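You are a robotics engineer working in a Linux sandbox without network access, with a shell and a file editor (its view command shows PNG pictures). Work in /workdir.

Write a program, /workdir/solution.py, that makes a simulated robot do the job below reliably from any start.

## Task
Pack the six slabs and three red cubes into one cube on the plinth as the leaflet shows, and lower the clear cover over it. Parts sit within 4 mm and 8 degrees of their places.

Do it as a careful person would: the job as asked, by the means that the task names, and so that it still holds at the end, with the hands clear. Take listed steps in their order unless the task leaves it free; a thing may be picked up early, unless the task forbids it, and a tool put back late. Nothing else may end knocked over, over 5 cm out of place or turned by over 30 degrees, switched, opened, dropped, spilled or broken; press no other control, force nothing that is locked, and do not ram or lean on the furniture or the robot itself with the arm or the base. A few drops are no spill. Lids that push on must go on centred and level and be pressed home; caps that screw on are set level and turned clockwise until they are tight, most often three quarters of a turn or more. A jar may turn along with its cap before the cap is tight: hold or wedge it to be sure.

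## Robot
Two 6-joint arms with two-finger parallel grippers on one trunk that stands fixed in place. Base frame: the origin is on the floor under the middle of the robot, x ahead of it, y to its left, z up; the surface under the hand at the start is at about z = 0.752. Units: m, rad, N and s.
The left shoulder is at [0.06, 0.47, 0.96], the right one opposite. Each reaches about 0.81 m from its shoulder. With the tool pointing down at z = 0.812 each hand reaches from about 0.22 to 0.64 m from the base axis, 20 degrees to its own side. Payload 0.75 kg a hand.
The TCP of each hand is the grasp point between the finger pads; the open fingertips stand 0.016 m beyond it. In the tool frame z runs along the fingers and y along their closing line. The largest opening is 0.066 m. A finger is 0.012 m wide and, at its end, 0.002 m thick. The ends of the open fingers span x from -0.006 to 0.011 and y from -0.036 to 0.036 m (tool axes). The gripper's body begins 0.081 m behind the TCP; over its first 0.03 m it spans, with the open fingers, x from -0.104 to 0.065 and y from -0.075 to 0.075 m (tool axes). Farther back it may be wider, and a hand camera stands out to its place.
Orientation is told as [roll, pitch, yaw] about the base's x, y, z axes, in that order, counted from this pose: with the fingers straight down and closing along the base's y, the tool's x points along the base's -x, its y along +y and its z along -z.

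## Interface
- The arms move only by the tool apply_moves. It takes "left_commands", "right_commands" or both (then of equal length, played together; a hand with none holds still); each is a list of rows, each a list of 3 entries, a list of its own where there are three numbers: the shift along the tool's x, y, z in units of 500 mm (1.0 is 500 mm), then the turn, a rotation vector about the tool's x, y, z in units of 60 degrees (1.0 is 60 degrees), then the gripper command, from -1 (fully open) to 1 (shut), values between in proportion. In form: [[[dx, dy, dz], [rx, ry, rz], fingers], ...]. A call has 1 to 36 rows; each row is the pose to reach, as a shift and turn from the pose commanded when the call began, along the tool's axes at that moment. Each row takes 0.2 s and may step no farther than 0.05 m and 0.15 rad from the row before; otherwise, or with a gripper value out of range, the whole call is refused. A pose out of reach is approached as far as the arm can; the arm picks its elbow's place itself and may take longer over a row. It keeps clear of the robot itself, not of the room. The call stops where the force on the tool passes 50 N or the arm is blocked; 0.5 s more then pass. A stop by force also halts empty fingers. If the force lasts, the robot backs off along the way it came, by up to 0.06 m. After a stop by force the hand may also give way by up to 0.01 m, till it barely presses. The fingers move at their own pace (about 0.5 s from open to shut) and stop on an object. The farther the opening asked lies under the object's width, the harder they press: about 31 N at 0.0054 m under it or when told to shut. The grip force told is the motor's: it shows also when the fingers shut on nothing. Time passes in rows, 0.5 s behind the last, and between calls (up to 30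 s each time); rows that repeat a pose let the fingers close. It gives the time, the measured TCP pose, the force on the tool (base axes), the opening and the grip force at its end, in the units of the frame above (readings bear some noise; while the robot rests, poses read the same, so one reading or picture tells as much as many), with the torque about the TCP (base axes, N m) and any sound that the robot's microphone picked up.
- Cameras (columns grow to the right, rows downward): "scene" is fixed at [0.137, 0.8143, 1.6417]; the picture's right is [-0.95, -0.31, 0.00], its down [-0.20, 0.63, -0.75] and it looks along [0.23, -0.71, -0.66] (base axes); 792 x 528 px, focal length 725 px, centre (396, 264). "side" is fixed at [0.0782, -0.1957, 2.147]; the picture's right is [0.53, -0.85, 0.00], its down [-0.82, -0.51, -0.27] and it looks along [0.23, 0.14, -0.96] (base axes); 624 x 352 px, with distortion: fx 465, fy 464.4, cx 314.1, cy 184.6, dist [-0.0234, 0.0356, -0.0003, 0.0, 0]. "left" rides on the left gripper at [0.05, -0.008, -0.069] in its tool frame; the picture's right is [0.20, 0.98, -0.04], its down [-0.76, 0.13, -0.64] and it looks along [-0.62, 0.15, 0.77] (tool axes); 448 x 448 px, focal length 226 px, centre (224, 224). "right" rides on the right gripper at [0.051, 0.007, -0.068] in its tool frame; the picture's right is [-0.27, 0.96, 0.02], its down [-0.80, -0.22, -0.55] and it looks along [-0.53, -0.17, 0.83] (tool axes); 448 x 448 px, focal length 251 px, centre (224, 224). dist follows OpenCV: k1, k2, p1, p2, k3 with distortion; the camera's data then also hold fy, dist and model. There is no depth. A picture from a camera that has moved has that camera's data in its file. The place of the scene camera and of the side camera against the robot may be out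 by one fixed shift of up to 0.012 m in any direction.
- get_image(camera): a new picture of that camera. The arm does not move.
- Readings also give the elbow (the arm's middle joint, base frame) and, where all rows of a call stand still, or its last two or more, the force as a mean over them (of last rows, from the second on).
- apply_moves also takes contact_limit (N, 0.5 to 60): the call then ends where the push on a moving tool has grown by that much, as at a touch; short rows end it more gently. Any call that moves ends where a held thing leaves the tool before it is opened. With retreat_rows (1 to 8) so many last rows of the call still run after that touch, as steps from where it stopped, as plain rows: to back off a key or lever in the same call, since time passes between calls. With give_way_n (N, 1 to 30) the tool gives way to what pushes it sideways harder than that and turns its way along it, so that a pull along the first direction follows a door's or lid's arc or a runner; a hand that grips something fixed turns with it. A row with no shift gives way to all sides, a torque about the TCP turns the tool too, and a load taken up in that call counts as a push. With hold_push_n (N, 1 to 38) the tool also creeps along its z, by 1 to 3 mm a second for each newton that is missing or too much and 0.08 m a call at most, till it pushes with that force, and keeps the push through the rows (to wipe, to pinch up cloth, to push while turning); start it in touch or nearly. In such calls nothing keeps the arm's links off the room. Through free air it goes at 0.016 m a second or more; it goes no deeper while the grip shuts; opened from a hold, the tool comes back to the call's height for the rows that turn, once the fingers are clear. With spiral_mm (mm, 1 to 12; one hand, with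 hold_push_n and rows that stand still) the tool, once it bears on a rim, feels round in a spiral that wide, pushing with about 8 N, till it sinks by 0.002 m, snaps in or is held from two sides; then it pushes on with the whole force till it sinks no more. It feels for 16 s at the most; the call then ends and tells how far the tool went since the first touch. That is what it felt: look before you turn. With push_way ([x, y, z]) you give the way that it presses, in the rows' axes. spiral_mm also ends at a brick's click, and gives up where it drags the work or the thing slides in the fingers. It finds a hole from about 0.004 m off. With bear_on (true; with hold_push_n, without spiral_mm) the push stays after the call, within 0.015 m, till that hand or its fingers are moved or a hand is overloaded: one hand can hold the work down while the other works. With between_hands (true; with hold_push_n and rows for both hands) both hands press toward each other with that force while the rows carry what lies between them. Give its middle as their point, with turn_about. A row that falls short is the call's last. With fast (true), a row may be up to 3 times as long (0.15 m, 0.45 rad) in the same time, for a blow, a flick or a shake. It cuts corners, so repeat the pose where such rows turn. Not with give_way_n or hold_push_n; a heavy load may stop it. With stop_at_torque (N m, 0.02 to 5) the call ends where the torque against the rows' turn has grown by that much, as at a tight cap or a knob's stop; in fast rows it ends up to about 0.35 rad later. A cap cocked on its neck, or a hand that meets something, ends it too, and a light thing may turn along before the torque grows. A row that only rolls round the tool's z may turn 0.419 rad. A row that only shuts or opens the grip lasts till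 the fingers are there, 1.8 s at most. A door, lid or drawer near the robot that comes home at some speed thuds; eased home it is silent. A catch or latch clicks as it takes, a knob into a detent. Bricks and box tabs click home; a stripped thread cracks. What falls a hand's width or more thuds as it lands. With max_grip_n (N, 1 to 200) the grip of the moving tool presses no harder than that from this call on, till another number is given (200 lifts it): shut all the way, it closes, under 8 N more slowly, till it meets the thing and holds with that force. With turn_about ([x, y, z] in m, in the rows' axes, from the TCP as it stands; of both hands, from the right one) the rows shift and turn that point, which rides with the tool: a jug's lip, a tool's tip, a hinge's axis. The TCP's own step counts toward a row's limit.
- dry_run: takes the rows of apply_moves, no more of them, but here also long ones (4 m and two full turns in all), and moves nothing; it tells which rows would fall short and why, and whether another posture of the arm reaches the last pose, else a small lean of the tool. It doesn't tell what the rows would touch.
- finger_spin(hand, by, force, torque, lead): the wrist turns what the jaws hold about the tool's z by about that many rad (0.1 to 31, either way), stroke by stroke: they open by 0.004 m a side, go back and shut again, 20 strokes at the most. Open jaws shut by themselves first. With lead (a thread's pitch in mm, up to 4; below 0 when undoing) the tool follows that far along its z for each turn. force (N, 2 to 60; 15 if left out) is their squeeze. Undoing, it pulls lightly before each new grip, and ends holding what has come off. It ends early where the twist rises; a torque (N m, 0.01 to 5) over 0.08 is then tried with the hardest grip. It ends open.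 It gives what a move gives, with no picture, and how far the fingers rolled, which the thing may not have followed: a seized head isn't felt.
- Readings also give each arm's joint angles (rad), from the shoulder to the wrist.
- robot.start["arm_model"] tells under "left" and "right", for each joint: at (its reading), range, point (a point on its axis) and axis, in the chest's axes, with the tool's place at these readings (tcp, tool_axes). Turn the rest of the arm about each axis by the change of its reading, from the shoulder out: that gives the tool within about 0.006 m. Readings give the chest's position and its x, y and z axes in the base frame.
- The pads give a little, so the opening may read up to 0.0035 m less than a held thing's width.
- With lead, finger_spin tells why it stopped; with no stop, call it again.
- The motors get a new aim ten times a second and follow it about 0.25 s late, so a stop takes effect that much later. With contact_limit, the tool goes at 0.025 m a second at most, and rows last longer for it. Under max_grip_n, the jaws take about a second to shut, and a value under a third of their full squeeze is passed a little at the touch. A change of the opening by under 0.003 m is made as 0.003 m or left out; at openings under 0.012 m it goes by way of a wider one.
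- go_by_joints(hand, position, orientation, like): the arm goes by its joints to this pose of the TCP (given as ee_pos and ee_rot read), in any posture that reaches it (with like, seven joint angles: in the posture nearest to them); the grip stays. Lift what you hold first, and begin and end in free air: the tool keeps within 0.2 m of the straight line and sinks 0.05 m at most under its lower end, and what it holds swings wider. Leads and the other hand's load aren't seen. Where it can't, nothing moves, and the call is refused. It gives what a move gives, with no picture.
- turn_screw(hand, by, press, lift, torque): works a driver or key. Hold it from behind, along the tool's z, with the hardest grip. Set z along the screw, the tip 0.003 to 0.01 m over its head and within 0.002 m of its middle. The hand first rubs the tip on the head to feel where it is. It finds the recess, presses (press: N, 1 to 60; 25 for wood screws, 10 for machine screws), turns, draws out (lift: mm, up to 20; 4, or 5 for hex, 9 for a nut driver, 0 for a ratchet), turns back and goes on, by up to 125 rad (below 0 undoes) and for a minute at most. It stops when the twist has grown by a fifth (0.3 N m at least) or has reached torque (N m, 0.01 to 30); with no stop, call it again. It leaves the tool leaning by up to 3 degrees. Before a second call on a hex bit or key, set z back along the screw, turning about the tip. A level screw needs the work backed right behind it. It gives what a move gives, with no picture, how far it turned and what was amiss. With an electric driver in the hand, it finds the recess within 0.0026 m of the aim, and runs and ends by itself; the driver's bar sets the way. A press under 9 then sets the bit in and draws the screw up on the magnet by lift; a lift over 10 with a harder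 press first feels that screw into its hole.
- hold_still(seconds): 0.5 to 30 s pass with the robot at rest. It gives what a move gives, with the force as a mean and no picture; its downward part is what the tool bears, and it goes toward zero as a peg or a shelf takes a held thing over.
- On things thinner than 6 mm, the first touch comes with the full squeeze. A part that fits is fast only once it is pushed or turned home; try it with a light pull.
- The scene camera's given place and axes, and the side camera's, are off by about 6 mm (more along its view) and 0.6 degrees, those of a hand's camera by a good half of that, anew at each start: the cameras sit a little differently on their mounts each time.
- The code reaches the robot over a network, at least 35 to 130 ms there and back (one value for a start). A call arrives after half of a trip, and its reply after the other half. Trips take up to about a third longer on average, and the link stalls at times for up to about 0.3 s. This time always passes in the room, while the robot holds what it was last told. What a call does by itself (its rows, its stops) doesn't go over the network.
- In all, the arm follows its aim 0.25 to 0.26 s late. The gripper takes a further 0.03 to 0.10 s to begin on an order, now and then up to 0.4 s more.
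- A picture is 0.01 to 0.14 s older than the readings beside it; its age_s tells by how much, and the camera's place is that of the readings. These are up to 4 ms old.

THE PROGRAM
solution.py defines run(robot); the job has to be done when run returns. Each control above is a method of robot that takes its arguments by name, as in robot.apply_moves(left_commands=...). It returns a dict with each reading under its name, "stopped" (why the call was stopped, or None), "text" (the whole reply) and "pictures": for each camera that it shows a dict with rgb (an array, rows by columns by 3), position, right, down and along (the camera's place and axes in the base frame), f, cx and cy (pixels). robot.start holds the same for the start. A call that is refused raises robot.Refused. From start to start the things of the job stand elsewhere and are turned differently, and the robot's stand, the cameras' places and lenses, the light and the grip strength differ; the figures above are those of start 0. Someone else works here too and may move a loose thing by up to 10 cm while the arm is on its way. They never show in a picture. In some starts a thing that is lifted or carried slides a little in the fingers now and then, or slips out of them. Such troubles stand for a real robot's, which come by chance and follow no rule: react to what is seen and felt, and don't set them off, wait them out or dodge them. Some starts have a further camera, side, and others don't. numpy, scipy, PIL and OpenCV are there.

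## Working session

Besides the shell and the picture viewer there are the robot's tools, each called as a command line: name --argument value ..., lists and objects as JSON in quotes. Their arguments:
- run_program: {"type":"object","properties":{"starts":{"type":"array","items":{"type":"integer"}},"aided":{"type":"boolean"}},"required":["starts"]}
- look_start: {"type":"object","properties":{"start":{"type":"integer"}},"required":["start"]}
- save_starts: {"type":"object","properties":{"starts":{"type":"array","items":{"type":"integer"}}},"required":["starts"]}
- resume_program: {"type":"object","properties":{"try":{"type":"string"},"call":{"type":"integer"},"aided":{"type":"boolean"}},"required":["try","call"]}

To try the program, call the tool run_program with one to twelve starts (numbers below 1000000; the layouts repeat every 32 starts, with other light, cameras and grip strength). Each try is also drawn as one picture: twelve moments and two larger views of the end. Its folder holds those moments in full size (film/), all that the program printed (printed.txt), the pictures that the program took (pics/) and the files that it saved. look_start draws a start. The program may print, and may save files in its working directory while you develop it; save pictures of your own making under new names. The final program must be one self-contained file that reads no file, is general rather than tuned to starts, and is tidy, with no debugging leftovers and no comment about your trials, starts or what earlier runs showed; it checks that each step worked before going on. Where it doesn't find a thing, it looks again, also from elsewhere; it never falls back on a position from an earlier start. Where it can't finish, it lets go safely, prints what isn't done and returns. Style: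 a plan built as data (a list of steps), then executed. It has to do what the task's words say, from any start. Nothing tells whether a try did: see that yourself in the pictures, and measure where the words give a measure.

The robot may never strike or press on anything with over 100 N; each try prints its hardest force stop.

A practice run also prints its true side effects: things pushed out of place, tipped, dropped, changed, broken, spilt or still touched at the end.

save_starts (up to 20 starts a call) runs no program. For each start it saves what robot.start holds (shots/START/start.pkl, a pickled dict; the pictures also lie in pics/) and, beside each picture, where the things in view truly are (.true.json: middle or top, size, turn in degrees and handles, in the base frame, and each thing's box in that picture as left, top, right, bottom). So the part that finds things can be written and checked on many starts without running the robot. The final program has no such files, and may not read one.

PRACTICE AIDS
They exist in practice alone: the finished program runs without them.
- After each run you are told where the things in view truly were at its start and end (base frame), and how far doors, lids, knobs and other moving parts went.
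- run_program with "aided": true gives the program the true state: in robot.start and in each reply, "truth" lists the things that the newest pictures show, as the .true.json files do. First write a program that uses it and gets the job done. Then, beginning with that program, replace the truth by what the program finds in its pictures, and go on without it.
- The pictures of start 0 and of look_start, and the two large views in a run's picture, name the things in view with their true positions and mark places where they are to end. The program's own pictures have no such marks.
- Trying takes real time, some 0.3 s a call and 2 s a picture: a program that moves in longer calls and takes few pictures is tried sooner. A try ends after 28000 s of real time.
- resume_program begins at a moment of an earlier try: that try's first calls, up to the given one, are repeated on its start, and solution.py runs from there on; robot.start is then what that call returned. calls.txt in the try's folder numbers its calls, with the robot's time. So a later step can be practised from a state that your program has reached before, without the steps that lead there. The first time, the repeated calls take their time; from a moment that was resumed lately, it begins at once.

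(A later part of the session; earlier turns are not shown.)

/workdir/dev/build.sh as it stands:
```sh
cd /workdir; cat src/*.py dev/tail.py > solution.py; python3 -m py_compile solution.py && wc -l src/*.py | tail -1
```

```bash
cd /workdir && cat src/f_job.py dev/tail.py dev/ed.py dev/sum.py dev/tr.py
```

```text
# --------------------------------------------------------------------------------------- job

# A part's place is given by its lowest cell and its cells along x, y and z. It goes there by a
# "way" of offsets from that place, each with a tolerance (mm): down beside its neighbours, then
# over to them. The fingers reach "depth" down its sides.
Part = namedtuple("Part", "colour corner cells depth way")

LEAFLET = [
    Part("cream", (1, 0, 0), (2, 2, 1), 14, ((-3, 3, 8, 1.5), (-3, 3, 0, 3), (1, -1, 0, 3))),
    Part("red", (0, 0, 0), (1, 1, 1), 13, ((-4, 3, 9, 2), (1.5, 3, 7, 1.2), (1.5, 3, 0, 3), (0.5, -1, 0, 3))),
    Part("red", (1, 1, 1), (1, 1, 1), 14, ((-0.7, 0.7, 3, 3), (-0.7, 0.7, 1, 0.9))),
    Part("green", (1, 2, 0), (2, 1, 2), 16, ((-3, 5, 9, 2), (-3, -1.5, 7, 1.2), (-3, -1.5, 0, 3), (1, -0.5, 0, 3))),
    Part("blue", (0, 1, 0), (1, 2, 2), 16, ((-5, 4, 9, 2), (1.5, -1.5, 7, 1.4), (1.5, -1.5, 0, 3))),
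    Part("cream", (0, 1, 2), (2, 2, 1), 14, ((0.5, -0.5, 3, 3), (0.5, -0.5, 1, 0.9))),
    Part("green", (0, 0, 1), (2, 1, 2), 16, ((0.5, -5, 18, 2), (0.5, -4, 3, 3), (0.5, -0.3, 1, 0.9))),
    Part("blue", (2, 0, 1), (1, 2, 2), 16, ((5, -4, 18, 2), (4, -3, 3, 3), (0.4, -0.4, 1, 0.9))),
    Part("red", (2, 2, 2), (1, 1, 1), 7, ((4, 4, 13.5, 3), (0.5, 0.5, 13.5, 0.9))),
]


class Job(Worker):
    def __init__(self, robot):
        super().__init__(robot)
        self.plinth, self.cover = self.scene.plinth, self.scene.cover
        self.origin, self.nudged = None, []
        self.calibrated = self.drawn = self.closed = False

    def survey(self):
        if not self.calibrated:
            for arm in self.arms:
                arm.go_by_joints(arm.rest)
            for arm in self.arms:
                self.use(arm)
                self.calibrate()
                for x, y, distance, heading in ((0.46, 0.2, 0.34, 30), (0.54, 0.14, 0.27, -40), (0.53, 0.27, 0.27, 100),
                                                (0.38, 0.27, 0.28, 20), (0.39, 0.12, 0.28, 10), (0.42, 0.01, 0.28, 40)):
                    self.look_at(np.array([x, y * arm.sign, self.floor()]), distance, heading * DEG)
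            self.calibrated = True
        self.find_all()
        self.search("board")
        self.origin = self.plinth.place()[:3, 3]

    def surveyed(self):
        return self.origin is not None

    def calibrate(self):
        """Finds how the hand's camera sits from where it sees the fingers, against the leaflet."""
        arm = self.arm
        ahead = rotation(-25 * DEG * arm.sign * Z) @ rotation(-35 * DEG * Y) @ FINGERS_DOWN
        arm.move(pose((0.5, 0.11 * arm.sign - 0.04, self.floor() + 0.22), ahead))
        for opening in (0.6 * WIDEST, WIDEST):
            arm.set_opening(opening)
            arm.fingers.shape = finger_shape(arm.opening)
            picture = self.robot.get_image(camera=arm.side)["pictures"][arm.side]
            before = self.belief.state()
            match, = self.scene.match(View(picture, arm), [arm.fingers])
            trace("calibrate", arm, match)
            if match.found < 0.75:
                self.belief.restore(before)

    def slide_route(self, prices):
        """The plinth's best way, by two straight legs, to a place; "prices" rates the places."""
        place, step = self.plinth.place(), 6 * MM
        rim = np.vstack([np.linspace(a, b, 12) for _, a, b in sides(self.plinth.half())]) - 6 * MM * Z
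        shifts = grid(np.arange(-45, 46), np.arange(-25, 26), (0,)) * step
        rooms = self.scene.clearance(carry(place, rim) + shifts[:, None], [self.plinth] + self.on_plinth())
        tolls = (np.maximum(10 * MM - rooms, 0) / (5 * MM)).reshape(91, 51) ** 2
        ends = prices(place[:3, 3] + shifts) + (np.maximum(0.02 - rooms, 0) / 0.01) ** 2
        routes = []
        for index in np.argsort(ends + 5 * norm(shifts, axis=1))[:40]:
            bends = np.vstack([shifts[index], shifts[::3]])
            ways = np.concatenate([np.linspace(0 * bends, bends, 15), np.linspace(bends, shifts[index], 15)])
            cells = np.int32(np.round(ways / step))
            legs = np.repeat([norm(bends, axis=1), norm(bends - shifts[index], axis=1)], 15, 0) / 15
            costs = (legs * (5 + 30 * tolls[cells[..., 0] + 45, cells[..., 1] + 25])).sum(0) + ends[index]
            costs[0] -= 0.05
            routes.append((costs.min(), [bends[costs.argmin()], shifts[index]]))
        return [moved(place, shift) for shift in min(routes, key=lambda route: route[0])[1]]

    def on_plinth(self):
        inward = inverse(self.plinth.place())
        return [body for body in self.scene.known() if body.kind not in FLAT and body is not self.held
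                and (abs(inward @ body.place())[:2, 3] < self.plinth.half()[:2] + 8 * MM).all()]

    def draw_plinth(self):
        """Slides the plinth, held by its rim, to where both hands can work on it upright."""
        def prices(spots):
            reach = np.max([norm((spots - arm.shoulder)[:, :2], axis=1) + 0.015 * arm.sign for arm in self.arms], 0)
            return (np.maximum(reach - 0.535, 0) / 0.015) ** 2 + (np.maximum(0.325 - spots[:, 0], 0) / 0.015) ** 2

        self.inspect(self.plinth)
        self.find_all()
        for body in self.on_plinth():
            self.set_aside(body)
        route = self.slide_route(prices)
        trace("route", route)
        seat = inverse(self.table.place()) @ route[-1]
        grip = self.choose([self.plinth], lambda _: [(seat, 0)], self.table, RIM_HEIGHT)
        if not grip:
            return self.make_room([self.plinth])
        self.take(grip)
        self.look()
        self.arm.move(*(place @ inverse(self.plinth.value) for place in route), step=8 * MM)
        self.look()
        self.let_go(self.table)
        self.plinth.pin([2, 3, 4], twist(self.plinth.value, seat)[2:5], [0.3 * MM, 0.1 * DEG, 0.1 * DEG])
        self.drawn = self.inspect(self.plinth) and norm(twist(self.plinth.place(), route[-1])[:2]) < 15 * MM

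    def plinth_drawn(self):
        return self.drawn

    def make_room(self, bodies):
        """Sets aside the loose thing that is nearest to one of these bodies."""
        def distance(other):
            return min(norm((other.place() - body.place())[:2, 3]) - body.half()[0] for body in bodies) - other.half()[0]

        loose = [body for body in self.scene.known() if body.kind not in FLAT and body not in bodies + self.on_plinth()]
        if not any(self.set_aside(body) for body in sorted(loose, key=distance) if distance(body) < 0.05):
            raise Setback(f"there is no way to take the {bodies[0].kind} thing")

    def seat(self, part):
        """The pose of a part's place, in the plinth's frame."""
        middle = (np.array(part.corner) + np.array(part.cells) / 2 - (1.5, 1.5, 0)) * CELL
        middle[2] += PLINTH_HEIGHT / 2 - RIM_HEIGHT
        return pose(middle * self.scene.size.value, rotation(90 * DEG * Z * (part.cells[0] < part.cells[1])))

    def misfit(self, body, seat):
        """The shift and turn from a seat on the plinth to a body, in the plinth's axes."""
        place, form = inverse(self.plinth.place()) @ body.place(), FORMS[body.kind][0]
        return min((twist(seat @ pose(axes=turn), place) for turn in fitting_turns(body, form)), key=norm)

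    def occupant(self, part, shift=3.5 * MM, turn=6.5 * DEG):
        """The body that is in a part's place, within these limits, or None."""
        for body in self.on_plinth():
            if body.kind == part.colour and body.missed < 2:
                miss = self.misfit(body, self.seat(part))
                if norm(miss[:3]) < shift and norm(miss[3:]) < turn:
                    return body
        return None

    def packed(self, part):
        return self.closed or bool(self.occupant(part))

    def audit(self, body):
        """Looks anew at all that is on the plinth, and notes which parts lie flat or are wedged."""
        for other in self.on_plinth():
            other.attach(self.plinth)
            other.loosen(other.wander(0.7))
        self.plinth.loosen(self.plinth.wander(1))
        self.inspect(body, 3, carry(self.plinth.place(), (0.02 + 0.004 * len(self.on_plinth())) * Z))
        occupants = {part: self.occupant(part, 8 * MM, 15 * DEG) for part in LEAFLET}
        for part, other in occupants.items():
            if other and other.freedom is LOOSE:
                miss = self.misfit(other, self.seat(part))
                if abs(miss[2]) < 1.8 * MM and norm(miss[3:5]) * other.half()[0] < 1.2 * MM:
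                    other.pin([2, 3, 4], -miss[2:5], [0.4 * MM, 0.3 * DEG, 0.3 * DEG])
                    other.freedom = LEVEL
        lowest = {part: other for part, other in occupants.items() if other and other.freedom is not LOOSE and part.corner[2] == 0}
        full = sum(part.cells[0] * part.cells[1] for part in lowest if self.packed(part)) == 9
        for part, other in lowest.items():
            if full and other.freedom is LEVEL:
                other.loosen(other.wander(0.5))
                other.pin([0, 1, 5], -self.misfit(other, self.seat(part))[[0, 1, 5]], [0.5 * MM, 0.5 * MM, 0.5 * DEG])
            other.freedom = WEDGED if full else LEVEL
        trace("audit", self)

    def nudge(self, part, axis):
        """Pushes a part along one of the plinth's axes into its place; tells if there was a way to."""
        body = self.occupant(part, 8 * MM, 15 * DEG)
        miss = self.misfit(body, self.seat(part))
        self.nudged.append((part, axis))
        shift = np.eye(3)[axis] * (np.copysign(0.2 * MM, miss[axis]) - miss[axis])
        if not self.shove(body, self.plinth.place() @ moved(body.value, shift, -miss[3:])):
            return False
        self.audit(body)
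        return True

    def pack(self, part):
        """Puts a part in its place, or does the next thing that this needs."""
        def seats(body):
            return [(self.seat(part) @ pose(axes=turn), 0) for turn in fitting_turns(body, FORMS[part.colour][0]) if turn[2, 2] == 1]

        self.find_all()
        earlier = [self.occupant(other) for other in LEAFLET[:LEAFLET.index(part)]]
        if not all(earlier) or self.packed(part):
            return
        near = self.occupant(part, 8 * MM, 15 * DEG)
        if near and near.freedom is LEVEL and self.nudge(part, abs(self.misfit(near, self.seat(part))[:2]).argmax()):
            return
        strays = sorted(set(self.on_plinth()) - set(earlier), key=lambda body: -body.place()[2, 3])
        spare = strays or [body for body in self.scene.known(part.colour) if body not in earlier]
        grip = None
        if len(strays) < 2 and spare[0].kind == part.colour:
            grip = self.choose(spare, seats, self.plinth, part.depth * MM, (part.way[-1][2] + 2) * MM)
        if not grip:
            return any(self.set_aside(body) for body in spare) or self.make_room(spare)
        self.take(grip)
        tops = [(inverse(self.plinth.place()) @ body.place())[2, 3] + body.half()[2] for body in earlier]
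        foot = self.seat(part)[2, 3] - grip.body.half()[2]
        clear = max(max(tops + [0]) - foot, 8 * MM) / MM + 7
        if not self.place(grip.seat, self.plinth, [(*part.way[0][:2], clear, 1.5), *part.way]):
            raise Setback("the part caught on something")
        if part.corner[2] == 0:
            self.arm.sink(2.5 * MM)
        self.let_go(self.plinth)
        grip.body.correct(np.r_[-part.way[-1][2] * MM * Z, 0, 0, 0])
        self.audit(grip.body)

    def bulges(self):
        """The upper parts that stand out of the cube and were not yet pushed in twice, with the axis."""
        found = []
        for part, axis in itertools.product(LEAFLET, (0, 1)):
            body = self.occupant(part)
            if body and part.corner[2] + part.cells[2] == 3 and self.nudged.count((part, axis)) < 2:
                corners = carry(inverse(self.plinth.place()) @ body.place(), body.corners())
                if abs(corners[:, axis]).max() > 1.5 * CELL * self.scene.size.value[0] + 1.7 * MM:
                    found.append((part, axis))
        return found

    def square_up(self):
        self.nudge(*self.bulges()[0])

    def squared(self):
        return self.closed or not self.bulges()

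    def return_plinth(self):
        """Pushes the plinth one stretch of the way to where it stood."""
        self.find_all()
        route = self.slide_route(lambda spots: (norm((spots - self.origin)[:, :2], axis=1) / 0.03) ** 8)
        trace("route", route)
        place = self.plinth.place()
        shift = next((goal - place)[:3, 3] for goal in route if goal is route[-1] or norm((goal - place)[:3, 3]) > 0.02)
        if not any(self.shove(self.plinth, moved(place, shift * min(1, most / norm(shift)))) for most in (0.08, 0.03)):
            raise Setback("there is no room to push the plinth")
        self.audit(self.plinth)

    def plinth_returned(self):
        return self.closed or self.surveyed() and norm((self.plinth.place()[:3, 3] - self.origin)[:2]) < 0.038

    def cover_seat(self):
        return pose((PLINTH_HEIGHT + COVER_HEIGHT) / 2 * Z * self.scene.size.value)

    def lower_cover(self):
        self.find_all()
        if not all(map(self.packed, LEAFLET)):
            return
        corners = np.vstack([carry(body.value, body.corners()) for body in map(self.occupant, LEAFLET)])
        middle = (corners.min(0) + corners.max(0)) / 2
        seats = [(self.cover_seat() @ pose(axes=turn), 0) for turn in fitting_turns(self.cover, self.cover.shape)]
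        grip = self.choose([self.cover], lambda _: seats, self.plinth, 14 * MM)
        if not grip:
            return self.set_aside(self.cover) or self.make_room([self.cover])
        self.take(grip)
        top = (3 * CELL - RIM_HEIGHT) * self.scene.size.value[2] / MM
        stages = ((top + 20, 1.5), (top + 6, 3), (top + 4, 0.7), (top - 3, 0.9), (top - 14, 1.3), (top - 34, 1.3), (12, 1.3), (0, 2))
        if not self.place(grip.seat, self.plinth, [(*middle[:2] / MM, *stage) for stage in stages]):
            raise Setback("the cover caught on something")
        self.arm.sink(2.5 * MM)
        self.let_go(self.plinth)
        self.audit(self.cover)
        miss = self.misfit(self.cover, self.cover_seat())
        self.closed = (not self.cover.missed and norm(miss[:3]) < 3.8 * MM and norm(miss[3:]) < 5 * DEG
                       and all(self.occupant(part, 3.8 * MM, 7.5 * DEG) for part in LEAFLET))

    def covered(self):
        return self.closed

    def recover(self):
        """After a setback: frees the hand, and sees what became of the work if it held something."""
        if self.held:
            self.free_hand()
            if self.search("plinth") and self.on_plinth():
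                self.audit(self.plinth)

    def withdraw(self):
        self.use(None)

    def withdrawn(self):
        return self.arm is None


Step = namedtuple("Step", "name action done details", defaults=((),))

PLAN = [
    Step("find the things of the job", Job.survey, Job.surveyed),
    Step("draw the plinth into reach", Job.draw_plinth, Job.plinth_drawn),
    *(Step(f"pack the {part.colour} part at cell {part.corner}", Job.pack, Job.packed, (part,)) for part in LEAFLET),
    Step("square up the cube", Job.square_up, Job.squared),
    Step("push the plinth back to where it stood", Job.return_plinth, Job.plinth_returned),
    Step("lower the cover over the cube", Job.lower_cover, Job.covered),
    Step("take the hands clear", Job.withdraw, Job.withdrawn),
]
MOST_ATTEMPTS = 6


def run(robot):
    """Always works at the first step that is not done, so that what came undone is mended."""
    job, attempts = Job(robot), dict.fromkeys(PLAN, 0)
    while undone := [step for step in PLAN if not step.done(job, *step.details)]:
        step = undone[0]
        attempts[step] += 1
        trace("step", job, step)
        try:
            job.recover()
            if attempts[step] > MOST_ATTEMPTS:
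                job.withdraw()
            else:
                step.action(job, *step.details)
        except (Setback, robot.Refused) as setback:
            print(f"Setback in '{step.name}': {setback}")
        if attempts[step] > MOST_ATTEMPTS:
            print("Not done:", "; ".join(step.name for step in undone if not step.done(job, *step.details)))
            return
    print("The cube is packed and covered.")


# ======================= development wrapper (not part of the final program)
import pickle, traceback
np.set_printoptions(suppress=True, linewidth=200, precision=1)
DEV = dict(n=0, calls=0, snaps=[], truth={}, notes=[], job=None, moves=[])
def f1(a, k=1e3): return '[' + ' '.join('%.1f' % v for v in np.ravel(a) * k) + ']'
def snapshot(w):
    it = w.belief.items
    return dict(state=w.belief.state(), parents=[it.index(i.parent) if getattr(i, 'parent', None) else None for i in it], arm=w.arm.side,
                bodies=[(b.known, [f is b.shape for f in FORMS[b.kind]].index(True)) for b in w.scene.bodies], sought=w.scene.sought, free=[[b.freedom is f for f in (LOOSE, LEVEL, WEDGED)].index(True) for b in w.scene.bodies],
                arms=[(a.linkage.angles, a.opening) for a in w.arms], truth=DEV.get('last'), call=DEV['calls'])
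def overlay(scene, view, text):
    im = np.uint8(255 * (view.colours[..., ::-1] / 255) ** .75).copy()
    if scene.known():
        S, _ = scene.sample(view, scene.known())
        if len(S.points):
            m, su, _ = view.measure(S, 2.5)
            for u, ok in zip(view.project(S.points), (su > .5) & (abs(m) < 1.5)):
                cv2.circle(im, tuple(np.int32(u.round()).tolist()), 1, (0, 255, 0) if ok else (255, 0, 255), -1)
    cv2.putText(im, text, (3, 16), 0, .55, (0, 255, 255), 1)
    return im
def true_report(job):
    T = DEV.get('last')
    if not T: return
    pl = [t for t in T if 'plinth' in t['name']]
    if not pl: return
    pl = pl[0]; P = job.plinth.place(); yaw = np.degrees(np.arctan2(P[1, 0], P[0, 0])); yaw += (pl['yaw'] - yaw + 45) % 90 - 45
    k = job.scene.size.value[0]; out = []
    for t in T:
        kind = 'cover' if 'cover' in t['name'] else t['name'].split()[0]
        d = (np.array(t['centre']) - pl['centre']) @ rotation(yaw * DEG * Z)
        if norm(d[:2]) < .06 and kind in ('red', 'green', 'blue', 'cream', 'cover'):
            i, e = min([(i, d - job.seat(p)[:3, 3]) for i, p in enumerate(LEAFLET) if p.colour == kind] or [(9, d - .0626 * k * Z)], key=lambda q: norm(q[1]))
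            out.append((i, '%s%s y%.0f t%d' % (kind[0:2], f1(e), (t['yaw'] - yaw + 45) % 90 - 45, (t['tilt'] + 45) % 90 - 45)))
    print('  TRUE', f1(pl['centre'][:2]), ' '.join(o for _, o in sorted(out)))
def trace(kind, *a):
    if kind == 'picture':
        if DEV['n'] > 290: raise RuntimeError('dev cut')
        DEV['n'] += 1; DEV['notes'] = []; DEV['snaps'].append(dict(snapshot(a[0]), n=DEV['n'], pic={k: v for k, v in a[1].items() if k != 'rgb'}, png=cv2.imencode('.png', a[1]['rgb'])[1]))
    elif kind == 'track': DEV['notes'].append(' '.join('%s%d/%d' % (b.kind[:2], m.share * 10, m.found * 10) for b, m in zip(a[1], a[2]) if m.share))
    elif kind == 'again':
        if not a[3] or a[2].found > a[3] + .08: DEV['notes'].append('AGAIN %s %.2f/%.2f>%.2f/%d' % (a[1].kind, a[2].share, a[3], a[2].found, a[2].edges))
    elif kind == 'find':
        if a[2].found > .75 and a[2].share > .5: DEV['notes'].append('F:%s%d/%d/%d' % (a[1].kind[:3], a[2].share * 10, a[2].found * 100, a[2].edges))
    elif kind == 'plausible': DEV['notes'].append('P%.1f,%.2f,%.0f' % (a[1], a[2], a[3] * 1e3))
    elif kind == 'best': DEV['best'] = a
    elif kind == 'aim': DEV['moves'].append(dict(side=a[0].side, kind=a[1], aim=a[2], q0=a[0].linkage.angles, c0=a[0].command, fw=a[0].forward, n=DEV['n'], held=bool(DEV['job'].held)))
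    elif kind == 'sent':
        if DEV['moves'] and DEV['moves'][-1]['n'] == DEV['n']: DEV['moves'][-1].update(q1=a[0].linkage.angles, c1=a[0].command, load=a[0].loads(a[0].command)[1])
    elif kind == 'looked':
        w = a[0]; print('   #%d c%d %s k%d' % (DEV['n'], DEV['calls'], w.arm.side[0], len(w.scene.known())), ' | '.join(dict.fromkeys(DEV['notes'])))
        DEV['snaps'][-1]['jpg'] = cv2.imencode('.jpg', overlay(w.scene, View(a[1], w.arm), str(DEV['n'])), [1, 92])[1]
    elif kind == 'steer':
        w = DEV['job']; print('      miss', f1(a[0]), f1(a[1], 1 / DEG), *(('held', f1(w.held.value[:3, 3]), f1(w.held.value[:2, 2], 1 / DEG)) if w.held else ()))
    elif kind == 'grip' and not a[0]: print('  no grip')
    elif kind == 'grip':
        a = DEV['best']; g = a[1]; print('  grip', g.arm.side, g.body.kind, f1(g.body.place()[:3, 3]), 'lean %.0f %.0f' % (np.degrees(np.arccos(min(1, -a[2][2, 2]))), np.degrees(np.arcsin(a[3][2, 0]))), 'w', f1([g.width, g.opening]), 'cost %.1f' % a[4])
    elif kind == 'gripped': print('  gripped', f1([a[0].width, a[1]]))
    elif kind == 'calibrate': print('  calibrate', a[0].side, '%.2f' % a[1].found, f1(twist(a[0].bracket, a[0].camera.value)))
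    elif kind == 'route': print('  route', f1(DEV['job'].plinth.place()[:2, 3]), *[f1(p[:2, 3]) for p in a[0]])
    elif kind == 'audit':
        j = a[0]; ms = [(p.colour, j.misfit(j.occupant(p, .012, 9), j.seat(p))) for p in LEAFLET if j.occupant(p, .012, 9)] + [('co', j.misfit(j.cover, j.cover_seat()))] * (j.cover in j.on_plinth())
        print('  SEEN', f1(j.plinth.place()[:2, 3]), ' '.join('%s%s y%.0f t%.0f' % (c[:2], f1(m[:3]), m[5] / DEG, norm(m[3:5]) / DEG) for c, m in ms)); true_report(j)
    elif kind == 'step':
        DEV['job'] = a[0]; print('STEP', a[1].name, 'call', DEV['calls'], 'k %.3f' % a[0].scene.size.value[0])
    else: print('  ', kind, *a)
class Spy:
    def __init__(self, robot): self.robot = robot
    def __getattr__(self, name):
        f = getattr(self.robot, name)
        if name in ('start', 'Refused'): return f
        def call(**kw):
            DEV['calls'] += 1; r = f(**kw)
            if r.get('truth') and name == 'get_image': DEV['last'] = r['truth']
            return r
        return call
real_run = run
def run(robot):
    try: real_run(Spy(robot))
    except Exception: print(traceback.format_exc())
    finally:
        st = {k: v for k, v in robot.start.items() if k != 'pictures'}; st['pictures'] = {c: {k: v for k, v in p.items() if k != 'rgb'} for c, p in robot.start['pictures'].items()}
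        pickle.dump(dict(start=st, snaps=DEV['snaps'], moves=DEV['moves']), open('log.pkl', 'wb'))
        LOGF.close(); builtins.print('done', DEV['n'], LAST[-1][:150])
import builtins
LOGF = open('trace.txt', 'w'); LAST = ['']
def print(*a):
    builtins.print(*a, file=LOGF); LAST.append(' '.join(map(str, a)).strip().split('\n')[-1])
def sub(path, old, new):
    path='/workdir/'+path; s=open(path).read(); assert s.count(old)==1, (path, s.count(old), old); open(path,'w').write(s.replace(old,new))
def cut(path,a,b,new):
    path='/workdir/'+path; s=open(path).read(); i=s.index(a); j=s.index(b,i); open(path,'w').write(s[:i]+new+s[j:])
G,B,V,A,W,J=['src/'+n+'.py' for n in 'a_geometry b_belief c_vision d_arm e_worker f_job'.split()]
# sum.py RUN [from_pic [to_pic]] : trace without the picture lines
import sys,re
lo=int(sys.argv[2]) if len(sys.argv)>2 else 0; hi=int(sys.argv[3]) if len(sys.argv)>3 else 1e9
n=0
for l in open(f'/workdir/runs/{sys.argv[1]}/trace.txt'):
    m=re.match(r'\s+#(\d+)',l)
    if m: n=int(m[1]); continue
    if not lo<=n<=hi or l.strip().startswith(('miss','calib')): continue
    l=l.rstrip().replace('pack the ','').replace(' part at cell','')
    print((f'#{n} ' if not l.startswith(' ') else '')+l[:260])
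# tr.py RUN a-b : true positions (mm, base) of things over the plinth at each picture
import sys,pickle,numpy as np
L=pickle.load(open(f'/workdir/runs/{sys.argv[1]}/log.pkl','rb')); a,b=map(int,sys.argv[2].split('-'))
P=None
for s in L['snaps']:
    T=s['truth'] or []
    for t in T:
        if 'plinth' in t['name']: P=np.array(t['centre'])
    if a<=s['n']<=b:
        near=sorted([t for t in T if np.linalg.norm((np.array(t['centre'])-P)[:2])<.06 and (t['centre'][2]>P[2]+float(sys.argv[3])*1e-3 or 'plinth' in t['name'])],key=lambda t:(t['name'],t['centre'][2]))
        print(s['n'],' '.join('%s(%.0f %.0f %.0f y%.0f t%.0f)'%(t['name'].split()[-1 if t['name'][:2] in('cu','cl') else 0][:2],*(np.array(t['centre'])*1e3),(t['yaw']+45)%90-45,(t['tilt']+45)%90-45) for t in near))
```

```bash
cd /workdir && bash dev/build.sh
```

```text
 1608 total
```

run_program --starts '[0,1,3,4,5,6,7,8,9,10,11,12]' --aided true

```text
start 0: the program ran to its end; ended at 792 s after 568 calls; force stops 0; side effects: none; picture: runs/010_start0/film.png
truly, at the start (base frame, m): cube puzzle plinth middle [0.483, -0.007, 0.764], turned -95.0 degrees; cream slab middle [0.491, -0.121, 0.773], turned -77.0 degrees; red cube middle [0.435, 0.195, 0.775], turned 65.0 degrees; red cube middle [0.431, 0.13, 0.775], turned -50.0 degrees; green slab middle [0.608, 0.157, 0.787], turned -92.0 degrees; blue slab middle [0.505, 0.229, 0.787], turned 69.0 degrees; cream slab middle [0.424, -0.233, 0.775], turned 77.0 degrees; green slab middle [0.591, 0.075, 0.787], turned 173.0 degrees; blue slab middle [0.434, 0.257, 0.787], turned 52.0 degrees; red cube middle [0.607, 0.213, 0.775], turned 166.0 degrees; clear cover middle [0.519, -0.256, 0.815], turned 85.0 degrees; yellow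 square middle [0.471, 0.678, 0.757], turned -52.0 degrees; purple small triangle middle [0.475, 0.753, 0.757], turned -12.0 degrees; purple parts board middle [0.485, -0.215, 0.758], turned -92.0 degrees; teal small triangle middle [0.471, 0.603, 0.766], turned -82.0 degrees; blue large triangle middle [0.58, 0.761, 0.757], turned -89.0 degrees
truly, at the end (base frame, m): cube puzzle plinth middle [0.46, -0.011, 0.764], turned -98.0 degrees; cream slab middle [0.448, 0.002, 0.834], turned -98.0 degrees; red cube middle [0.459, -0.011, 0.809], turned -98.0 degrees; red cube middle [0.432, -0.032, 0.785], turned 82.0 degrees; green slab middle [0.475, 0.011, 0.797], turned 172.0 degrees; blue slab middle [0.481, -0.028, 0.822], turned 172.0 degrees; cream slab middle [0.47, -0.025, 0.785], turned -98.0 degrees; green slab middle [0.444, -0.035, 0.822], turned 172.0 degrees; blue slab middle [0.437, 0.004, 0.797], turned 172.0 degrees; red cube middle [0.486, 0.008, 0.834], turned 82.0 degrees; clear cover middle [0.458, -0.013, 0.828], turned -8.0 degrees; small corner cube piece middle [0.473, 0.406, 0.763], turned -59.0 degrees; zigzag cube piece middle [0.488, 0.51, 0.763], turned -148.0 degrees; ell-shaped cube piece middle [0.505, 0.33, 0.763], turned -46.0 degrees; cherry puzzle frame middle [0.555, -0.409, 0.789], turned -8.0 degrees; teal small triangle middle [0.471, 0.603, 0.766], turned -82.0 degrees
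done 218 The cube is packed and covered.

start 1: the program ran to its end; ended at 609 s after 454 calls; force stops 0; side effects: none; picture: runs/010_start1/film.png
truly, at the start (base frame, m): cube puzzle plinth middle [0.482, -0.02, 0.761], turned 168.0 degrees; cream slab middle [0.437, -0.171, 0.772], turned -108.0 degrees; red cube middle [0.417, 0.141, 0.772], turned 27.0 degrees; red cube middle [0.392, 0.18, 0.761], turned -53.0 degrees; green slab middle [0.448, 0.209, 0.784], turned -40.0 degrees; blue slab middle [0.581, 0.243, 0.784], turned -143.0 degrees; cream slab middle [0.368, -0.283, 0.766], turned 136.0 degrees; green slab middle [0.551, 0.199, 0.784], turned 154.0 degrees; blue slab middle [0.502, 0.175, 0.784], turned -95.0 degrees; red cube middle [0.487, 0.105, 0.772], turned -83.0 degrees; clear cover middle [0.505, -0.207, 0.809], turned -109.0 degrees; purple parts board middle [0.487, -0.207, 0.755], turned -112.0 degrees; cherry puzzle frame middle [0.511, -0.398, 0.784], turned -9.0 degrees; upper cherry bar middle [0.511, -0.402, 0.773], turned 36.0 degrees; lower cherry bar middle [0.51, -0.402, 0.773], turned -54.0 degrees; purple parts board middle [0.503, 0.175, 0.755], turned -99.0 degrees
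truly, at the end (base frame, m): cube puzzle plinth middle [0.393, -0.025, 0.761], turned 137.0 degrees; cream slab middle [0.394, -0.04, 0.78], turned 47.0 degrees; red cube middle [0.393, -0.024, 0.803], turned 137.0 degrees; red cube middle [0.428, -0.023, 0.826], turned 46.0 degrees; green slab middle [0.37, -0.033, 0.815], turned 137.0 degrees; blue slab middle [0.385, 0.0, 0.792], turned 137.0 degrees; cream slab middle [0.394, -0.006, 0.826], turned -134.0 degrees; green slab middle [0.418, -0.015, 0.792], turned 137.0 degrees; blue slab middle [0.403, -0.049, 0.815], turned -42.0 degrees; red cube middle [0.361, -0.025, 0.78], turned 47.0 degrees; clear cover middle [0.505, -0.207, 0.809], turned -109.0 degrees; small corner cube piece middle [0.445, 0.427, 0.759], turned -122.0 degrees; ell-shaped cube piece middle [0.454, 0.342, 0.769], turned -116.0 degrees; zigzag cube piece middle [0.457, 0.513, 0.759], turned -94.0 degrees; cherry puzzle frame middle [0.511, -0.398, 0.784], turned -9.0 degrees; code card middle [0.439, -0.556, 0.75], turned -84.0 degrees
truly, parts that move: sliding lid of the secret box slides from 0 (shut) to 66 (open) mm: 0 at the start, 0 to 0 on the way, 0 at the end
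done 175 Not done: pack the cream part at cell (0, 1, 2); pack the green part at cell (0, 0, 1); pack the blue part at cell (2, 0, 1); pack the red part at cel

start 3: the program ran to its end; ended at 753 s after 576 calls; force stops 0; side effects: none; picture: runs/010_start3/film.png
truly, at the start (base frame, m): cube puzzle plinth middle [0.408, -0.04, 0.754], turned -165.0 degrees; cream slab middle [0.432, -0.18, 0.765], turned 8.0 degrees; red cube middle [0.469, 0.046, 0.754], turned 148.0 degrees; red cube middle [0.427, 0.2, 0.765], turned 101.0 degrees; green slab middle [0.486, 0.16, 0.777], turned -165.0 degrees; blue slab middle [0.478, 0.215, 0.777], turned 15.0 degrees; cream slab middle [0.406, -0.259, 0.765], turned -58.0 degrees; green slab middle [0.582, 0.136, 0.777], turned 151.0 degrees; blue slab middle [0.561, 0.212, 0.777], turned -119.0 degrees; red cube middle [0.526, 0.119, 0.765], turned -152.0 degrees; clear cover middle [0.539, -0.259, 0.805], turned 39.0 degrees; purple parts board middle [0.475, -0.223, 0.747], turned -94.0 degrees; purple parts board middle [0.506, 0.161, 0.747], turned -88.0 degrees; ell-shaped cube piece middle [0.464, 0.307, 0.751], turned -85.0 degrees; cherry puzzle frame middle [0.547, -0.424, 0.778], turned -7.0 degrees; upper cherry bar middle [0.547, -0.428, 0.766], turned 38.0 degrees
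truly, at the end (base frame, m): cube puzzle plinth middle [0.388, -0.036, 0.754], turned -163.0 degrees; cream slab middle [0.403, -0.045, 0.775], turned 107.0 degrees; red cube middle [0.387, -0.036, 0.8], turned -163.0 degrees; red cube middle [0.371, -0.068, 0.775], turned -73.0 degrees; green slab middle [0.392, -0.009, 0.787], turned -163.0 degrees; blue slab middle [0.36, -0.032, 0.787], turned -163.0 degrees; cream slab middle [0.371, -0.028, 0.825], turned 18.0 degrees; green slab middle [0.383, -0.064, 0.812], turned 17.0 degrees; blue slab middle [0.415, -0.041, 0.812], turned -163.0 degrees; red cube middle [0.403, -0.005, 0.825], turned -163.0 degrees; clear cover middle [0.387, -0.036, 0.819], turned -164.0 degrees; small corner cube piece middle [0.442, 0.385, 0.751], turned -83.0 degrees; ell-shaped cube piece middle [0.464, 0.307, 0.751], turned -85.0 degrees; cherry puzzle frame middle [0.547, -0.424, 0.778], turned -7.0 degrees; teal small triangle middle [0.442, 0.585, 0.745], turned -81.0 degrees; upper cherry bar middle [0.547, -0.428, 0.766], turned 38.0 degrees
done 227 The cube is packed and covered.

start 4: the program ran to its end; ended at 794 s after 551 calls; force stops 0; side effects: none; picture: runs/010_start4/film.png
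truly, at the start (base frame, m): cube puzzle plinth middle [0.454, 0.068, 0.755], turned 67.0 degrees; cream slab middle [0.422, -0.088, 0.765], turned 50.0 degrees; red cube middle [0.553, 0.284, 0.765], turned 8.0 degrees; red cube middle [0.492, 0.312, 0.765], turned 74.0 degrees; green slab middle [0.595, 0.271, 0.777], turned 105.0 degrees; blue slab middle [0.415, 0.254, 0.777], turned -3.0 degrees; cream slab middle [0.467, -0.157, 0.765], turned -117.0 degrees; green slab middle [0.596, 0.182, 0.777], turned -75.0 degrees; blue slab middle [0.509, 0.261, 0.777], turned -170.0 degrees; red cube middle [0.415, 0.199, 0.765], turned -65.0 degrees; clear cover middle [0.566, -0.164, 0.803], turned 97.0 degrees; ell-shaped cube piece middle [0.454, 0.403, 0.754], turned -58.0 degrees; purple parts board middle [0.51, 0.239, 0.748], turned -103.0 degrees; left-screw cube piece middle [0.549, 0.366, 0.765], turned 22.0 degrees; small corner cube piece middle [0.421, 0.485, 0.754], turned -70.0 degrees; three-way cube piece middle [0.618, 0.427, 0.765], turned -116.0 degrees
truly, at the end (base frame, m): cube puzzle plinth middle [0.435, 0.053, 0.755], turned 68.0 degrees; cream slab middle [0.44, 0.038, 0.774], turned -112.0 degrees; red cube middle [0.434, 0.052, 0.798], turned 158.0 degrees; red cube middle [0.462, 0.062, 0.821], turned -112.0 degrees; green slab middle [0.454, 0.07, 0.786], turned -22.0 degrees; blue slab middle [0.45, 0.03, 0.809], turned -22.0 degrees; cream slab middle [0.425, 0.065, 0.821], turned -22.0 degrees; green slab middle [0.412, 0.033, 0.809], turned 158.0 degrees; blue slab middle [0.417, 0.072, 0.786], turned 158.0 degrees; red cube middle [0.404, 0.04, 0.774], turned -22.0 degrees; clear cover middle [0.311, -0.301, 0.792], turned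 -90.0 degrees; small corner cube piece middle [0.421, 0.485, 0.754], turned -70.0 degrees; ell-shaped cube piece middle [0.454, 0.403, 0.754], turned -58.0 degrees; zigzag cube piece middle [0.433, 0.577, 0.754], turned -104.0 degrees; code card middle [0.515, -0.491, 0.745], turned -80.0 degrees; left-screw cube piece middle [0.549, 0.366, 0.765], turned 22.0 degrees
truly, parts that move: timer dial turns from 0 (shut) to 355 (open) degrees: 0 at the start, 0 to 0 on the way, 0 at the end
done 210 Not done: pack the cream part at cell (0, 1, 2); pack the red part at cell (2, 2, 2); square up the cube; lower the cover over the cube

start 5: the program ran to its end; ended at 1060 s after 757 calls; force stops 0; side effects: cube cover is still touched; picture: runs/010_start5/film.png
truly, at the start (base frame, m): cube puzzle plinth middle [0.492, -0.054, 0.755], turned -13.0 degrees; cream slab middle [0.387, -0.199, 0.766], turned 81.0 degrees; red cube middle [0.387, 0.15, 0.766], turned -161.0 degrees; red cube middle [0.369, 0.097, 0.766], turned -58.0 degrees; green slab middle [0.553, 0.114, 0.777], turned 53.0 degrees; blue slab middle [0.455, 0.183, 0.777], turned -67.0 degrees; cream slab middle [0.387, -0.29, 0.766], turned 117.0 degrees; green slab middle [0.524, 0.042, 0.777], turned -24.0 degrees; blue slab middle [0.451, 0.123, 0.777], turned 5.0 degrees; red cube middle [0.452, 0.064, 0.766], turned 131.0 degrees; clear cover middle [0.511, -0.191, 0.803], turned 124.0 degrees; purple parts board middle [0.468, 0.116, 0.749], turned -101.0 degrees; ell-shaped cube piece middle [0.42, 0.288, 0.763], turned -98.0 degrees; left-screw cube piece middle [0.492, 0.269, 0.762], turned 161.0 degrees; purple parts board middle [0.464, -0.238, 0.749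], turned -91.0 degrees; small corner cube piece middle [0.38, 0.379, 0.753], turned -103.0 degrees
truly, at the end (base frame, m): cube puzzle plinth middle [0.463, -0.032, 0.755], turned -8.0 degrees; cream slab middle [0.471, -0.044, 0.774], turned -98.0 degrees; red cube middle [0.462, -0.032, 0.797], turned -8.0 degrees; red cube middle [0.436, -0.051, 0.774], turned 82.0 degrees; green slab middle [0.476, -0.011, 0.785], turned -8.0 degrees; blue slab middle [0.441, -0.018, 0.785], turned -8.0 degrees; cream slab middle [0.451, -0.02, 0.819], turned -98.0 degrees; green slab middle [0.446, -0.053, 0.808], turned -8.0 degrees; blue slab middle [0.482, -0.047, 0.808], turned -9.0 degrees; red cube middle [0.486, -0.013, 0.819], turned 172.0 degrees; clear cover middle [0.46, -0.033, 0.884], turned 82.0 degrees; purple parts board middle [0.468, 0.116, 0.749], turned -101.0 degrees; zigzag cube piece middle [0.392, 0.443, 0.754], turned -45.0 degrees; small corner cube piece middle [0.38, 0.379, 0.753], turned -103.0 degrees; block cube leaflet middle [0.698, -0.136, 0.874], turned -88.0 degrees; purple parts board middle [0.464, -0.238, 0.749], turned -91.0 degrees
done 291 RuntimeError: dev cut

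start 6: the program ran to its end; ended at 799 s after 570 calls; force stops 0; side effects: none; picture: runs/010_start6/film.png
truly, at the start (base frame, m): 
truly, at the end (base frame, m): 
done 219 The cube is packed and covered.

start 7: the program ran to its end; ended at 935 s after 737 calls; force stops 0; side effects: cube cover is still touched; picture: runs/010_start7/film.png
truly, at the start (base frame, m): cube puzzle plinth middle [0.465, 0.023, 0.756], turned -68.0 degrees; cream slab middle [0.431, -0.14, 0.767], turned 7.0 degrees; red cube middle [0.419, 0.286, 0.767], turned 43.0 degrees; red cube middle [0.449, 0.215, 0.767], turned -66.0 degrees; green slab middle [0.597, 0.279, 0.78], turned 56.0 degrees; blue slab middle [0.595, 0.145, 0.78], turned -179.0 degrees; cream slab middle [0.425, -0.221, 0.767], turned -26.0 degrees; green slab middle [0.499, 0.289, 0.78], turned 90.0 degrees; blue slab middle [0.501, 0.228, 0.78], turned -66.0 degrees; red cube middle [0.582, 0.222, 0.767], turned 50.0 degrees; clear cover middle [0.56, -0.157, 0.808], turned -164.0 degrees; purple parts board middle [0.503, 0.228, 0.748], turned -88.0 degrees; purple parts board middle [0.505, -0.166, 0.748], turned -72.0 degrees; ell-shaped cube piece middle [0.464, 0.391, 0.753], turned -46.0 degrees; left-screw cube piece middle [0.55, 0.358, 0.761], turned 67.0 degrees
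truly, at the end (base frame, m): cube puzzle plinth middle [0.447, 0.013, 0.756], turned -69.0 degrees; cream slab middle [0.464, 0.005, 0.777], turned -159.0 degrees; red cube middle [0.46, 0.047, 0.829], turned -68.0 degrees; red cube middle [0.433, -0.021, 0.777], turned 112.0 degrees; green slab middle [0.449, 0.042, 0.79], turned -158.0 degrees; blue slab middle [0.475, 0.01, 0.816], turned -158.0 degrees; cream slab middle [0.429, 0.02, 0.829], turned -68.0 degrees; green slab middle [0.443, -0.016, 0.816], turned 21.0 degrees; blue slab middle [0.417, 0.016, 0.79], turned 21.0 degrees; red cube middle [0.446, 0.013, 0.803], turned 111.0 degrees; clear cover middle [0.445, 0.012, 0.893], turned 112.0 degrees; purple parts board middle [0.505, -0.166, 0.748], turned -72.0 degrees; small corner cube piece middle [0.439, 0.464, 0.752], turned -80.0 degrees; ell-shaped cube piece middle [0.464, 0.391, 0.753], turned -46.0 degrees; purple parts board middle [0.503, 0.228, 0.748], turned -88.0 degrees; zigzag cube piece middle [0.448, 0.547, 0.753], turned -98.0 degrees
truly, parts that move: sliding lid of the secret box slides from 0 (shut) to 68 (open) mm: 0 at the start, 0 to 0 on the way, 0 at the end
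done 291 RuntimeError: dev cut

start 8: the program ran to its end; ended at 1220 s after 749 calls; force stops 0; side effects: none; picture: runs/010_start8/film.png
truly, at the start (base frame, m): 
truly, at the end (base frame, m): 
truly, parts that move: sliding lid of the secret box slides from 0 (shut) to 74 (open) mm: 0 at the start, 0 to 0 on the way, 0 at the end
done 288 The cube is packed and covered.

start 9: the program ran to its end; ended at 849 s after 631 calls; force stops 0; side effects: none; picture: runs/010_start9/film.png
truly, at the start (base frame, m): cube puzzle plinth middle [0.492, -0.039, 0.768], turned -86.0 degrees; cream slab middle [0.505, -0.188, 0.779], turned -179.0 degrees; red cube middle [0.462, 0.203, 0.779], turned -68.0 degrees; red cube middle [0.43, 0.176, 0.779], turned 99.0 degrees; green slab middle [0.566, 0.185, 0.791], turned 3.0 degrees; blue slab middle [0.512, 0.209, 0.791], turned -16.0 degrees; cream slab middle [0.428, -0.304, 0.779], turned 166.0 degrees; green slab middle [0.518, 0.144, 0.791], turned -15.0 degrees; blue slab middle [0.585, 0.13, 0.791], turned -158.0 degrees; red cube middle [0.508, 0.104, 0.779], turned 84.0 degrees; clear cover middle [0.524, -0.282, 0.816], turned -116.0 degrees; yellow square middle [0.458, 0.661, 0.761], turned -52.0 degrees; purple small triangle middle [0.463, 0.736, 0.761], turned -12.0 degrees; teal small triangle middle [0.453, 0.585, 0.761], turned -82.0 degrees; blue large triangle middle [0.568, 0.743, 0.761], turned -89.0 degrees; tangram tray middle [0.564, 0.627, 0.761], turned -86.0 degrees
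truly, at the end (base frame, m): cube puzzle plinth middle [0.474, -0.036, 0.768], turned -80.0 degrees; cream slab middle [0.487, -0.045, 0.787], turned 10.0 degrees; red cube middle [0.455, -0.064, 0.787], turned 100.0 degrees; red cube middle [0.473, -0.036, 0.81], turned -79.0 degrees; green slab middle [0.466, -0.062, 0.822], turned 10.0 degrees; blue slab middle [0.449, -0.029, 0.799], turned -170.0 degrees; cream slab middle [0.46, -0.028, 0.833], turned 100.0 degrees; green slab middle [0.481, -0.011, 0.799], turned -169.0 degrees; blue slab middle [0.499, -0.044, 0.822], turned -170.0 degrees; red cube middle [0.492, -0.01, 0.833], turned -169.0 degrees; clear cover middle [0.474, -0.037, 0.828], turned 10.0 degrees; small corner cube piece middle [0.445, 0.394, 0.767], turned -54.0 degrees; zigzag cube piece middle [0.459, 0.485, 0.766], turned 86.0 degrees; ell-shaped cube piece middle [0.475, 0.31, 0.766], turned -111.0 degrees; cherry puzzle frame middle [0.537, -0.426, 0.793], turned -8.0 degrees; upper cherry bar middle [0.536, -0.43, 0.782], turned 37.0 degrees
done 249 The cube is packed and covered.

start 10: the program ran to its end; ended at 699 s after 507 calls; force stops 0; side effects: none; picture: runs/010_start10/film.png
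truly, at the start (base frame, m): cube puzzle plinth middle [0.442, -0.015, 0.763], turned -48.0 degrees; cream slab middle [0.428, -0.148, 0.774], turned -179.0 degrees; red cube middle [0.461, 0.233, 0.774], turned 138.0 degrees; red cube middle [0.43, 0.175, 0.774], turned -75.0 degrees; green slab middle [0.613, 0.197, 0.785], turned -17.0 degrees; blue slab middle [0.538, 0.221, 0.785], turned -145.0 degrees; cream slab middle [0.384, -0.24, 0.769], turned -152.0 degrees; green slab middle [0.5, 0.13, 0.785], turned 43.0 degrees; blue slab middle [0.551, 0.082, 0.785], turned 77.0 degrees; red cube middle [0.585, 0.152, 0.774], turned 147.0 degrees; clear cover middle [0.542, -0.209, 0.81], turned -54.0 degrees; yellow square middle [0.512, 0.69, 0.756], turned -56.0 degrees; purple small triangle middle [0.522, 0.765, 0.756], turned -16.0 degrees; teal small triangle middle [0.502, 0.615, 0.756], turned -86.0 degrees; tangram tray middle [0.615, 0.649, 0.756], turned -90.0 degrees; blue large triangle middle [0.627, 0.764, 0.756], turned -93.0 degrees
truly, at the end (base frame, m): cube puzzle plinth middle [0.333, 0.025, 0.763], turned -46.0 degrees; cream slab middle [0.316, 0.025, 0.827], turned 44.0 degrees; red cube middle [0.332, 0.025, 0.804], turned 44.0 degrees; red cube middle [0.331, -0.007, 0.782], turned 134.0 degrees; green slab middle [0.34, 0.001, 0.816], turned 44.0 degrees; blue slab middle [0.308, 0.017, 0.793], turned -136.0 degrees; cream slab middle [0.348, 0.024, 0.782], turned 44.0 degrees; green slab middle [0.325, 0.05, 0.793], turned 44.0 degrees; blue slab middle [0.357, 0.033, 0.816], turned -138.0 degrees; red cube middle [0.333, 0.057, 0.827], turned -137.0 degrees; clear cover middle [0.542, -0.209, 0.81], turned -54.0 degrees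; cherry puzzle frame middle [0.515, -0.4, 0.788], turned -12.0 degrees; code card middle [0.434, -0.554, 0.753], turned -88.0 degrees; upper cherry bar middle [0.514, -0.404, 0.776], turned 33.0 degrees; lower cherry bar middle [0.514, -0.404, 0.776], turned -57.0 degrees; small corner cube piece middle [0.502, 0.42, 0.761], turned -75.0 degrees
done 198 Not done: pack the red part at cell (2, 2, 2); push the plinth back to where it stood; lower the cover over the cube

start 11: the program ran to its end; ended at 608 s after 456 calls; force stops 0; side effects: none; picture: runs/010_start11/film.png
truly, at the start (base frame, m): cube puzzle plinth middle [0.506, 0.101, 0.765], turned -178.0 degrees; cream slab middle [0.494, -0.011, 0.775], turned -13.0 degrees; red cube middle [0.548, 0.328, 0.775], turned -160.0 degrees; red cube middle [0.417, 0.39, 0.765], turned 28.0 degrees; green slab middle [0.501, 0.316, 0.787], turned 151.0 degrees; blue slab middle [0.596, 0.241, 0.787], turned 146.0 degrees; cream slab middle [0.404, -0.141, 0.775], turned 11.0 degrees; green slab middle [0.438, 0.306, 0.787], turned -106.0 degrees; blue slab middle [0.587, 0.297, 0.787], turned -25.0 degrees; red cube middle [0.501, 0.222, 0.775], turned 113.0 degrees; clear cover middle [0.548, -0.122, 0.812], turned 164.0 degrees; purple parts board middle [0.513, -0.099, 0.758], turned -107.0 degrees; purple parts board middle [0.514, 0.288, 0.758], turned -104.0 degrees; ell-shaped cube piece middle [0.469, 0.465, 0.764], turned -85.0 degrees; left-screw cube piece middle [0.542, 0.444, 0.772], turned 83.0 degrees; cherry puzzle frame middle [0.546, -0.277, 0.788], turned -7.0 degrees
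truly, at the end (base frame, m): cube puzzle plinth middle [0.334, 0.017, 0.765], turned -179.0 degrees; cream slab middle [0.494, -0.01, 0.775], turned -13.0 degrees; red cube middle [0.548, 0.328, 0.775], turned -160.0 degrees; red cube middle [0.417, 0.39, 0.765], turned 28.0 degrees; green slab middle [0.501, 0.316, 0.787], turned 151.0 degrees; blue slab middle [0.596, 0.241, 0.787], turned 146.0 degrees; cream slab middle [0.346, 0.005, 0.784], turned -179.0 degrees; green slab middle [0.438, 0.306, 0.787], turned -106.0 degrees; blue slab middle [0.587, 0.297, 0.787], turned -25.0 degrees; red cube middle [0.306, 0.182, 0.765], turned -90.0 degrees; clear cover middle [0.548, -0.122, 0.812], turned 164.0 degrees; ell-shaped cube piece middle [0.469, 0.465, 0.764], turned -85.0 degrees; small corner cube piece middle [0.438, 0.546, 0.764], turned -74.0 degrees; code card middle [0.48, -0.437, 0.754], turned -82.0 degrees; timer dial middle [0.484, -0.587, 0.801], turned to 0.0 degrees (shut 0.0, open 355.0); timer middle [0.484, -0.587, 0.77], turned -105.0 degrees
truly, parts that move: timer dial turns from 0 (shut) to 355 (open) degrees: 0 at the start, 0 to 0 on the way, 0 at the end; sliding lid of the secret box slides from 0 (shut) to 66 (open) mm: 0 at the start, 0 to 0 on the way, 0 at the end; left code dial turns from 0 (shut) to 135 (open) degrees: -0 at the start, -0 to -0 on the way, -0 at the end
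done 178 Not done: pack the red part at cell (0, 0, 0); pack the red part at cell (1, 1, 1); pack the green part at cell (1, 2, 0); pack the blue part at cell

start 12: the program ran to its end; ended at 751 s after 600 calls; force stops 0; side effects: none; picture: runs/010_start12/film.png
truly, at the start (base frame, m): cube puzzle plinth middle [0.404, -0.031, 0.754], turned 2.0 degrees; cream slab middle [0.398, -0.191, 0.765], turned 161.0 degrees; red cube middle [0.427, 0.198, 0.765], turned 37.0 degrees; red cube middle [0.436, 0.14, 0.765], turned -80.0 degrees; green slab middle [0.6, 0.206, 0.776], turned -66.0 degrees; blue slab middle [0.509, 0.213, 0.776], turned 17.0 degrees; cream slab middle [0.367, -0.259, 0.765], turned -120.0 degrees; green slab middle [0.576, 0.137, 0.776], turned -160.0 degrees; blue slab middle [0.488, 0.131, 0.776], turned 83.0 degrees; red cube middle [0.476, 0.092, 0.765], turned 93.0 degrees; clear cover middle [0.517, -0.188, 0.801], turned 152.0 degrees; purple parts board middle [0.46, -0.226, 0.748], turned -104.0 degrees; purple parts board middle [0.492, 0.16, 0.748], turned -105.0 degrees; ell-shaped cube piece middle [0.454, 0.326, 0.753], turned -118.0 degrees; left-screw cube piece middle [0.529, 0.286, 0.762], turned 57.0 degrees; small corner cube piece middle [0.431, 0.409, 0.764], turned 129.0 degrees
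truly, at the end (base frame, m): cube puzzle plinth middle [0.385, -0.024, 0.754], turned 1.0 degrees; cream slab middle [0.396, -0.036, 0.773], turned 2.0 degrees; red cube middle [0.407, -0.002, 0.818], turned -178.0 degrees; red cube middle [0.384, -0.025, 0.795], turned 92.0 degrees; green slab middle [0.395, -0.002, 0.784], turned -178.0 degrees; blue slab middle [0.408, -0.036, 0.807], turned -178.0 degrees; cream slab middle [0.373, -0.014, 0.818], turned 92.0 degrees; green slab middle [0.375, -0.048, 0.807], turned -178.0 degrees; blue slab middle [0.362, -0.014, 0.784], turned -178.0 degrees; red cube middle [0.363, -0.048, 0.773], turned -178.0 degrees; clear cover middle [0.386, -0.024, 0.813], turned -88.0 degrees; cherry puzzle frame middle [0.471, -0.424, 0.778], turned -12.0 degrees; small corner cube piece middle [0.431, 0.409, 0.764], turned 129.0 degrees; upper cherry bar middle [0.47, -0.428, 0.767], turned 33.0 degrees; lower cherry bar middle [0.47, -0.428, 0.767], turned -57.0 degrees; code card middle [0.391, -0.579, 0.744], turned -87.0 degrees
done 236 The cube is packed and covered.
```

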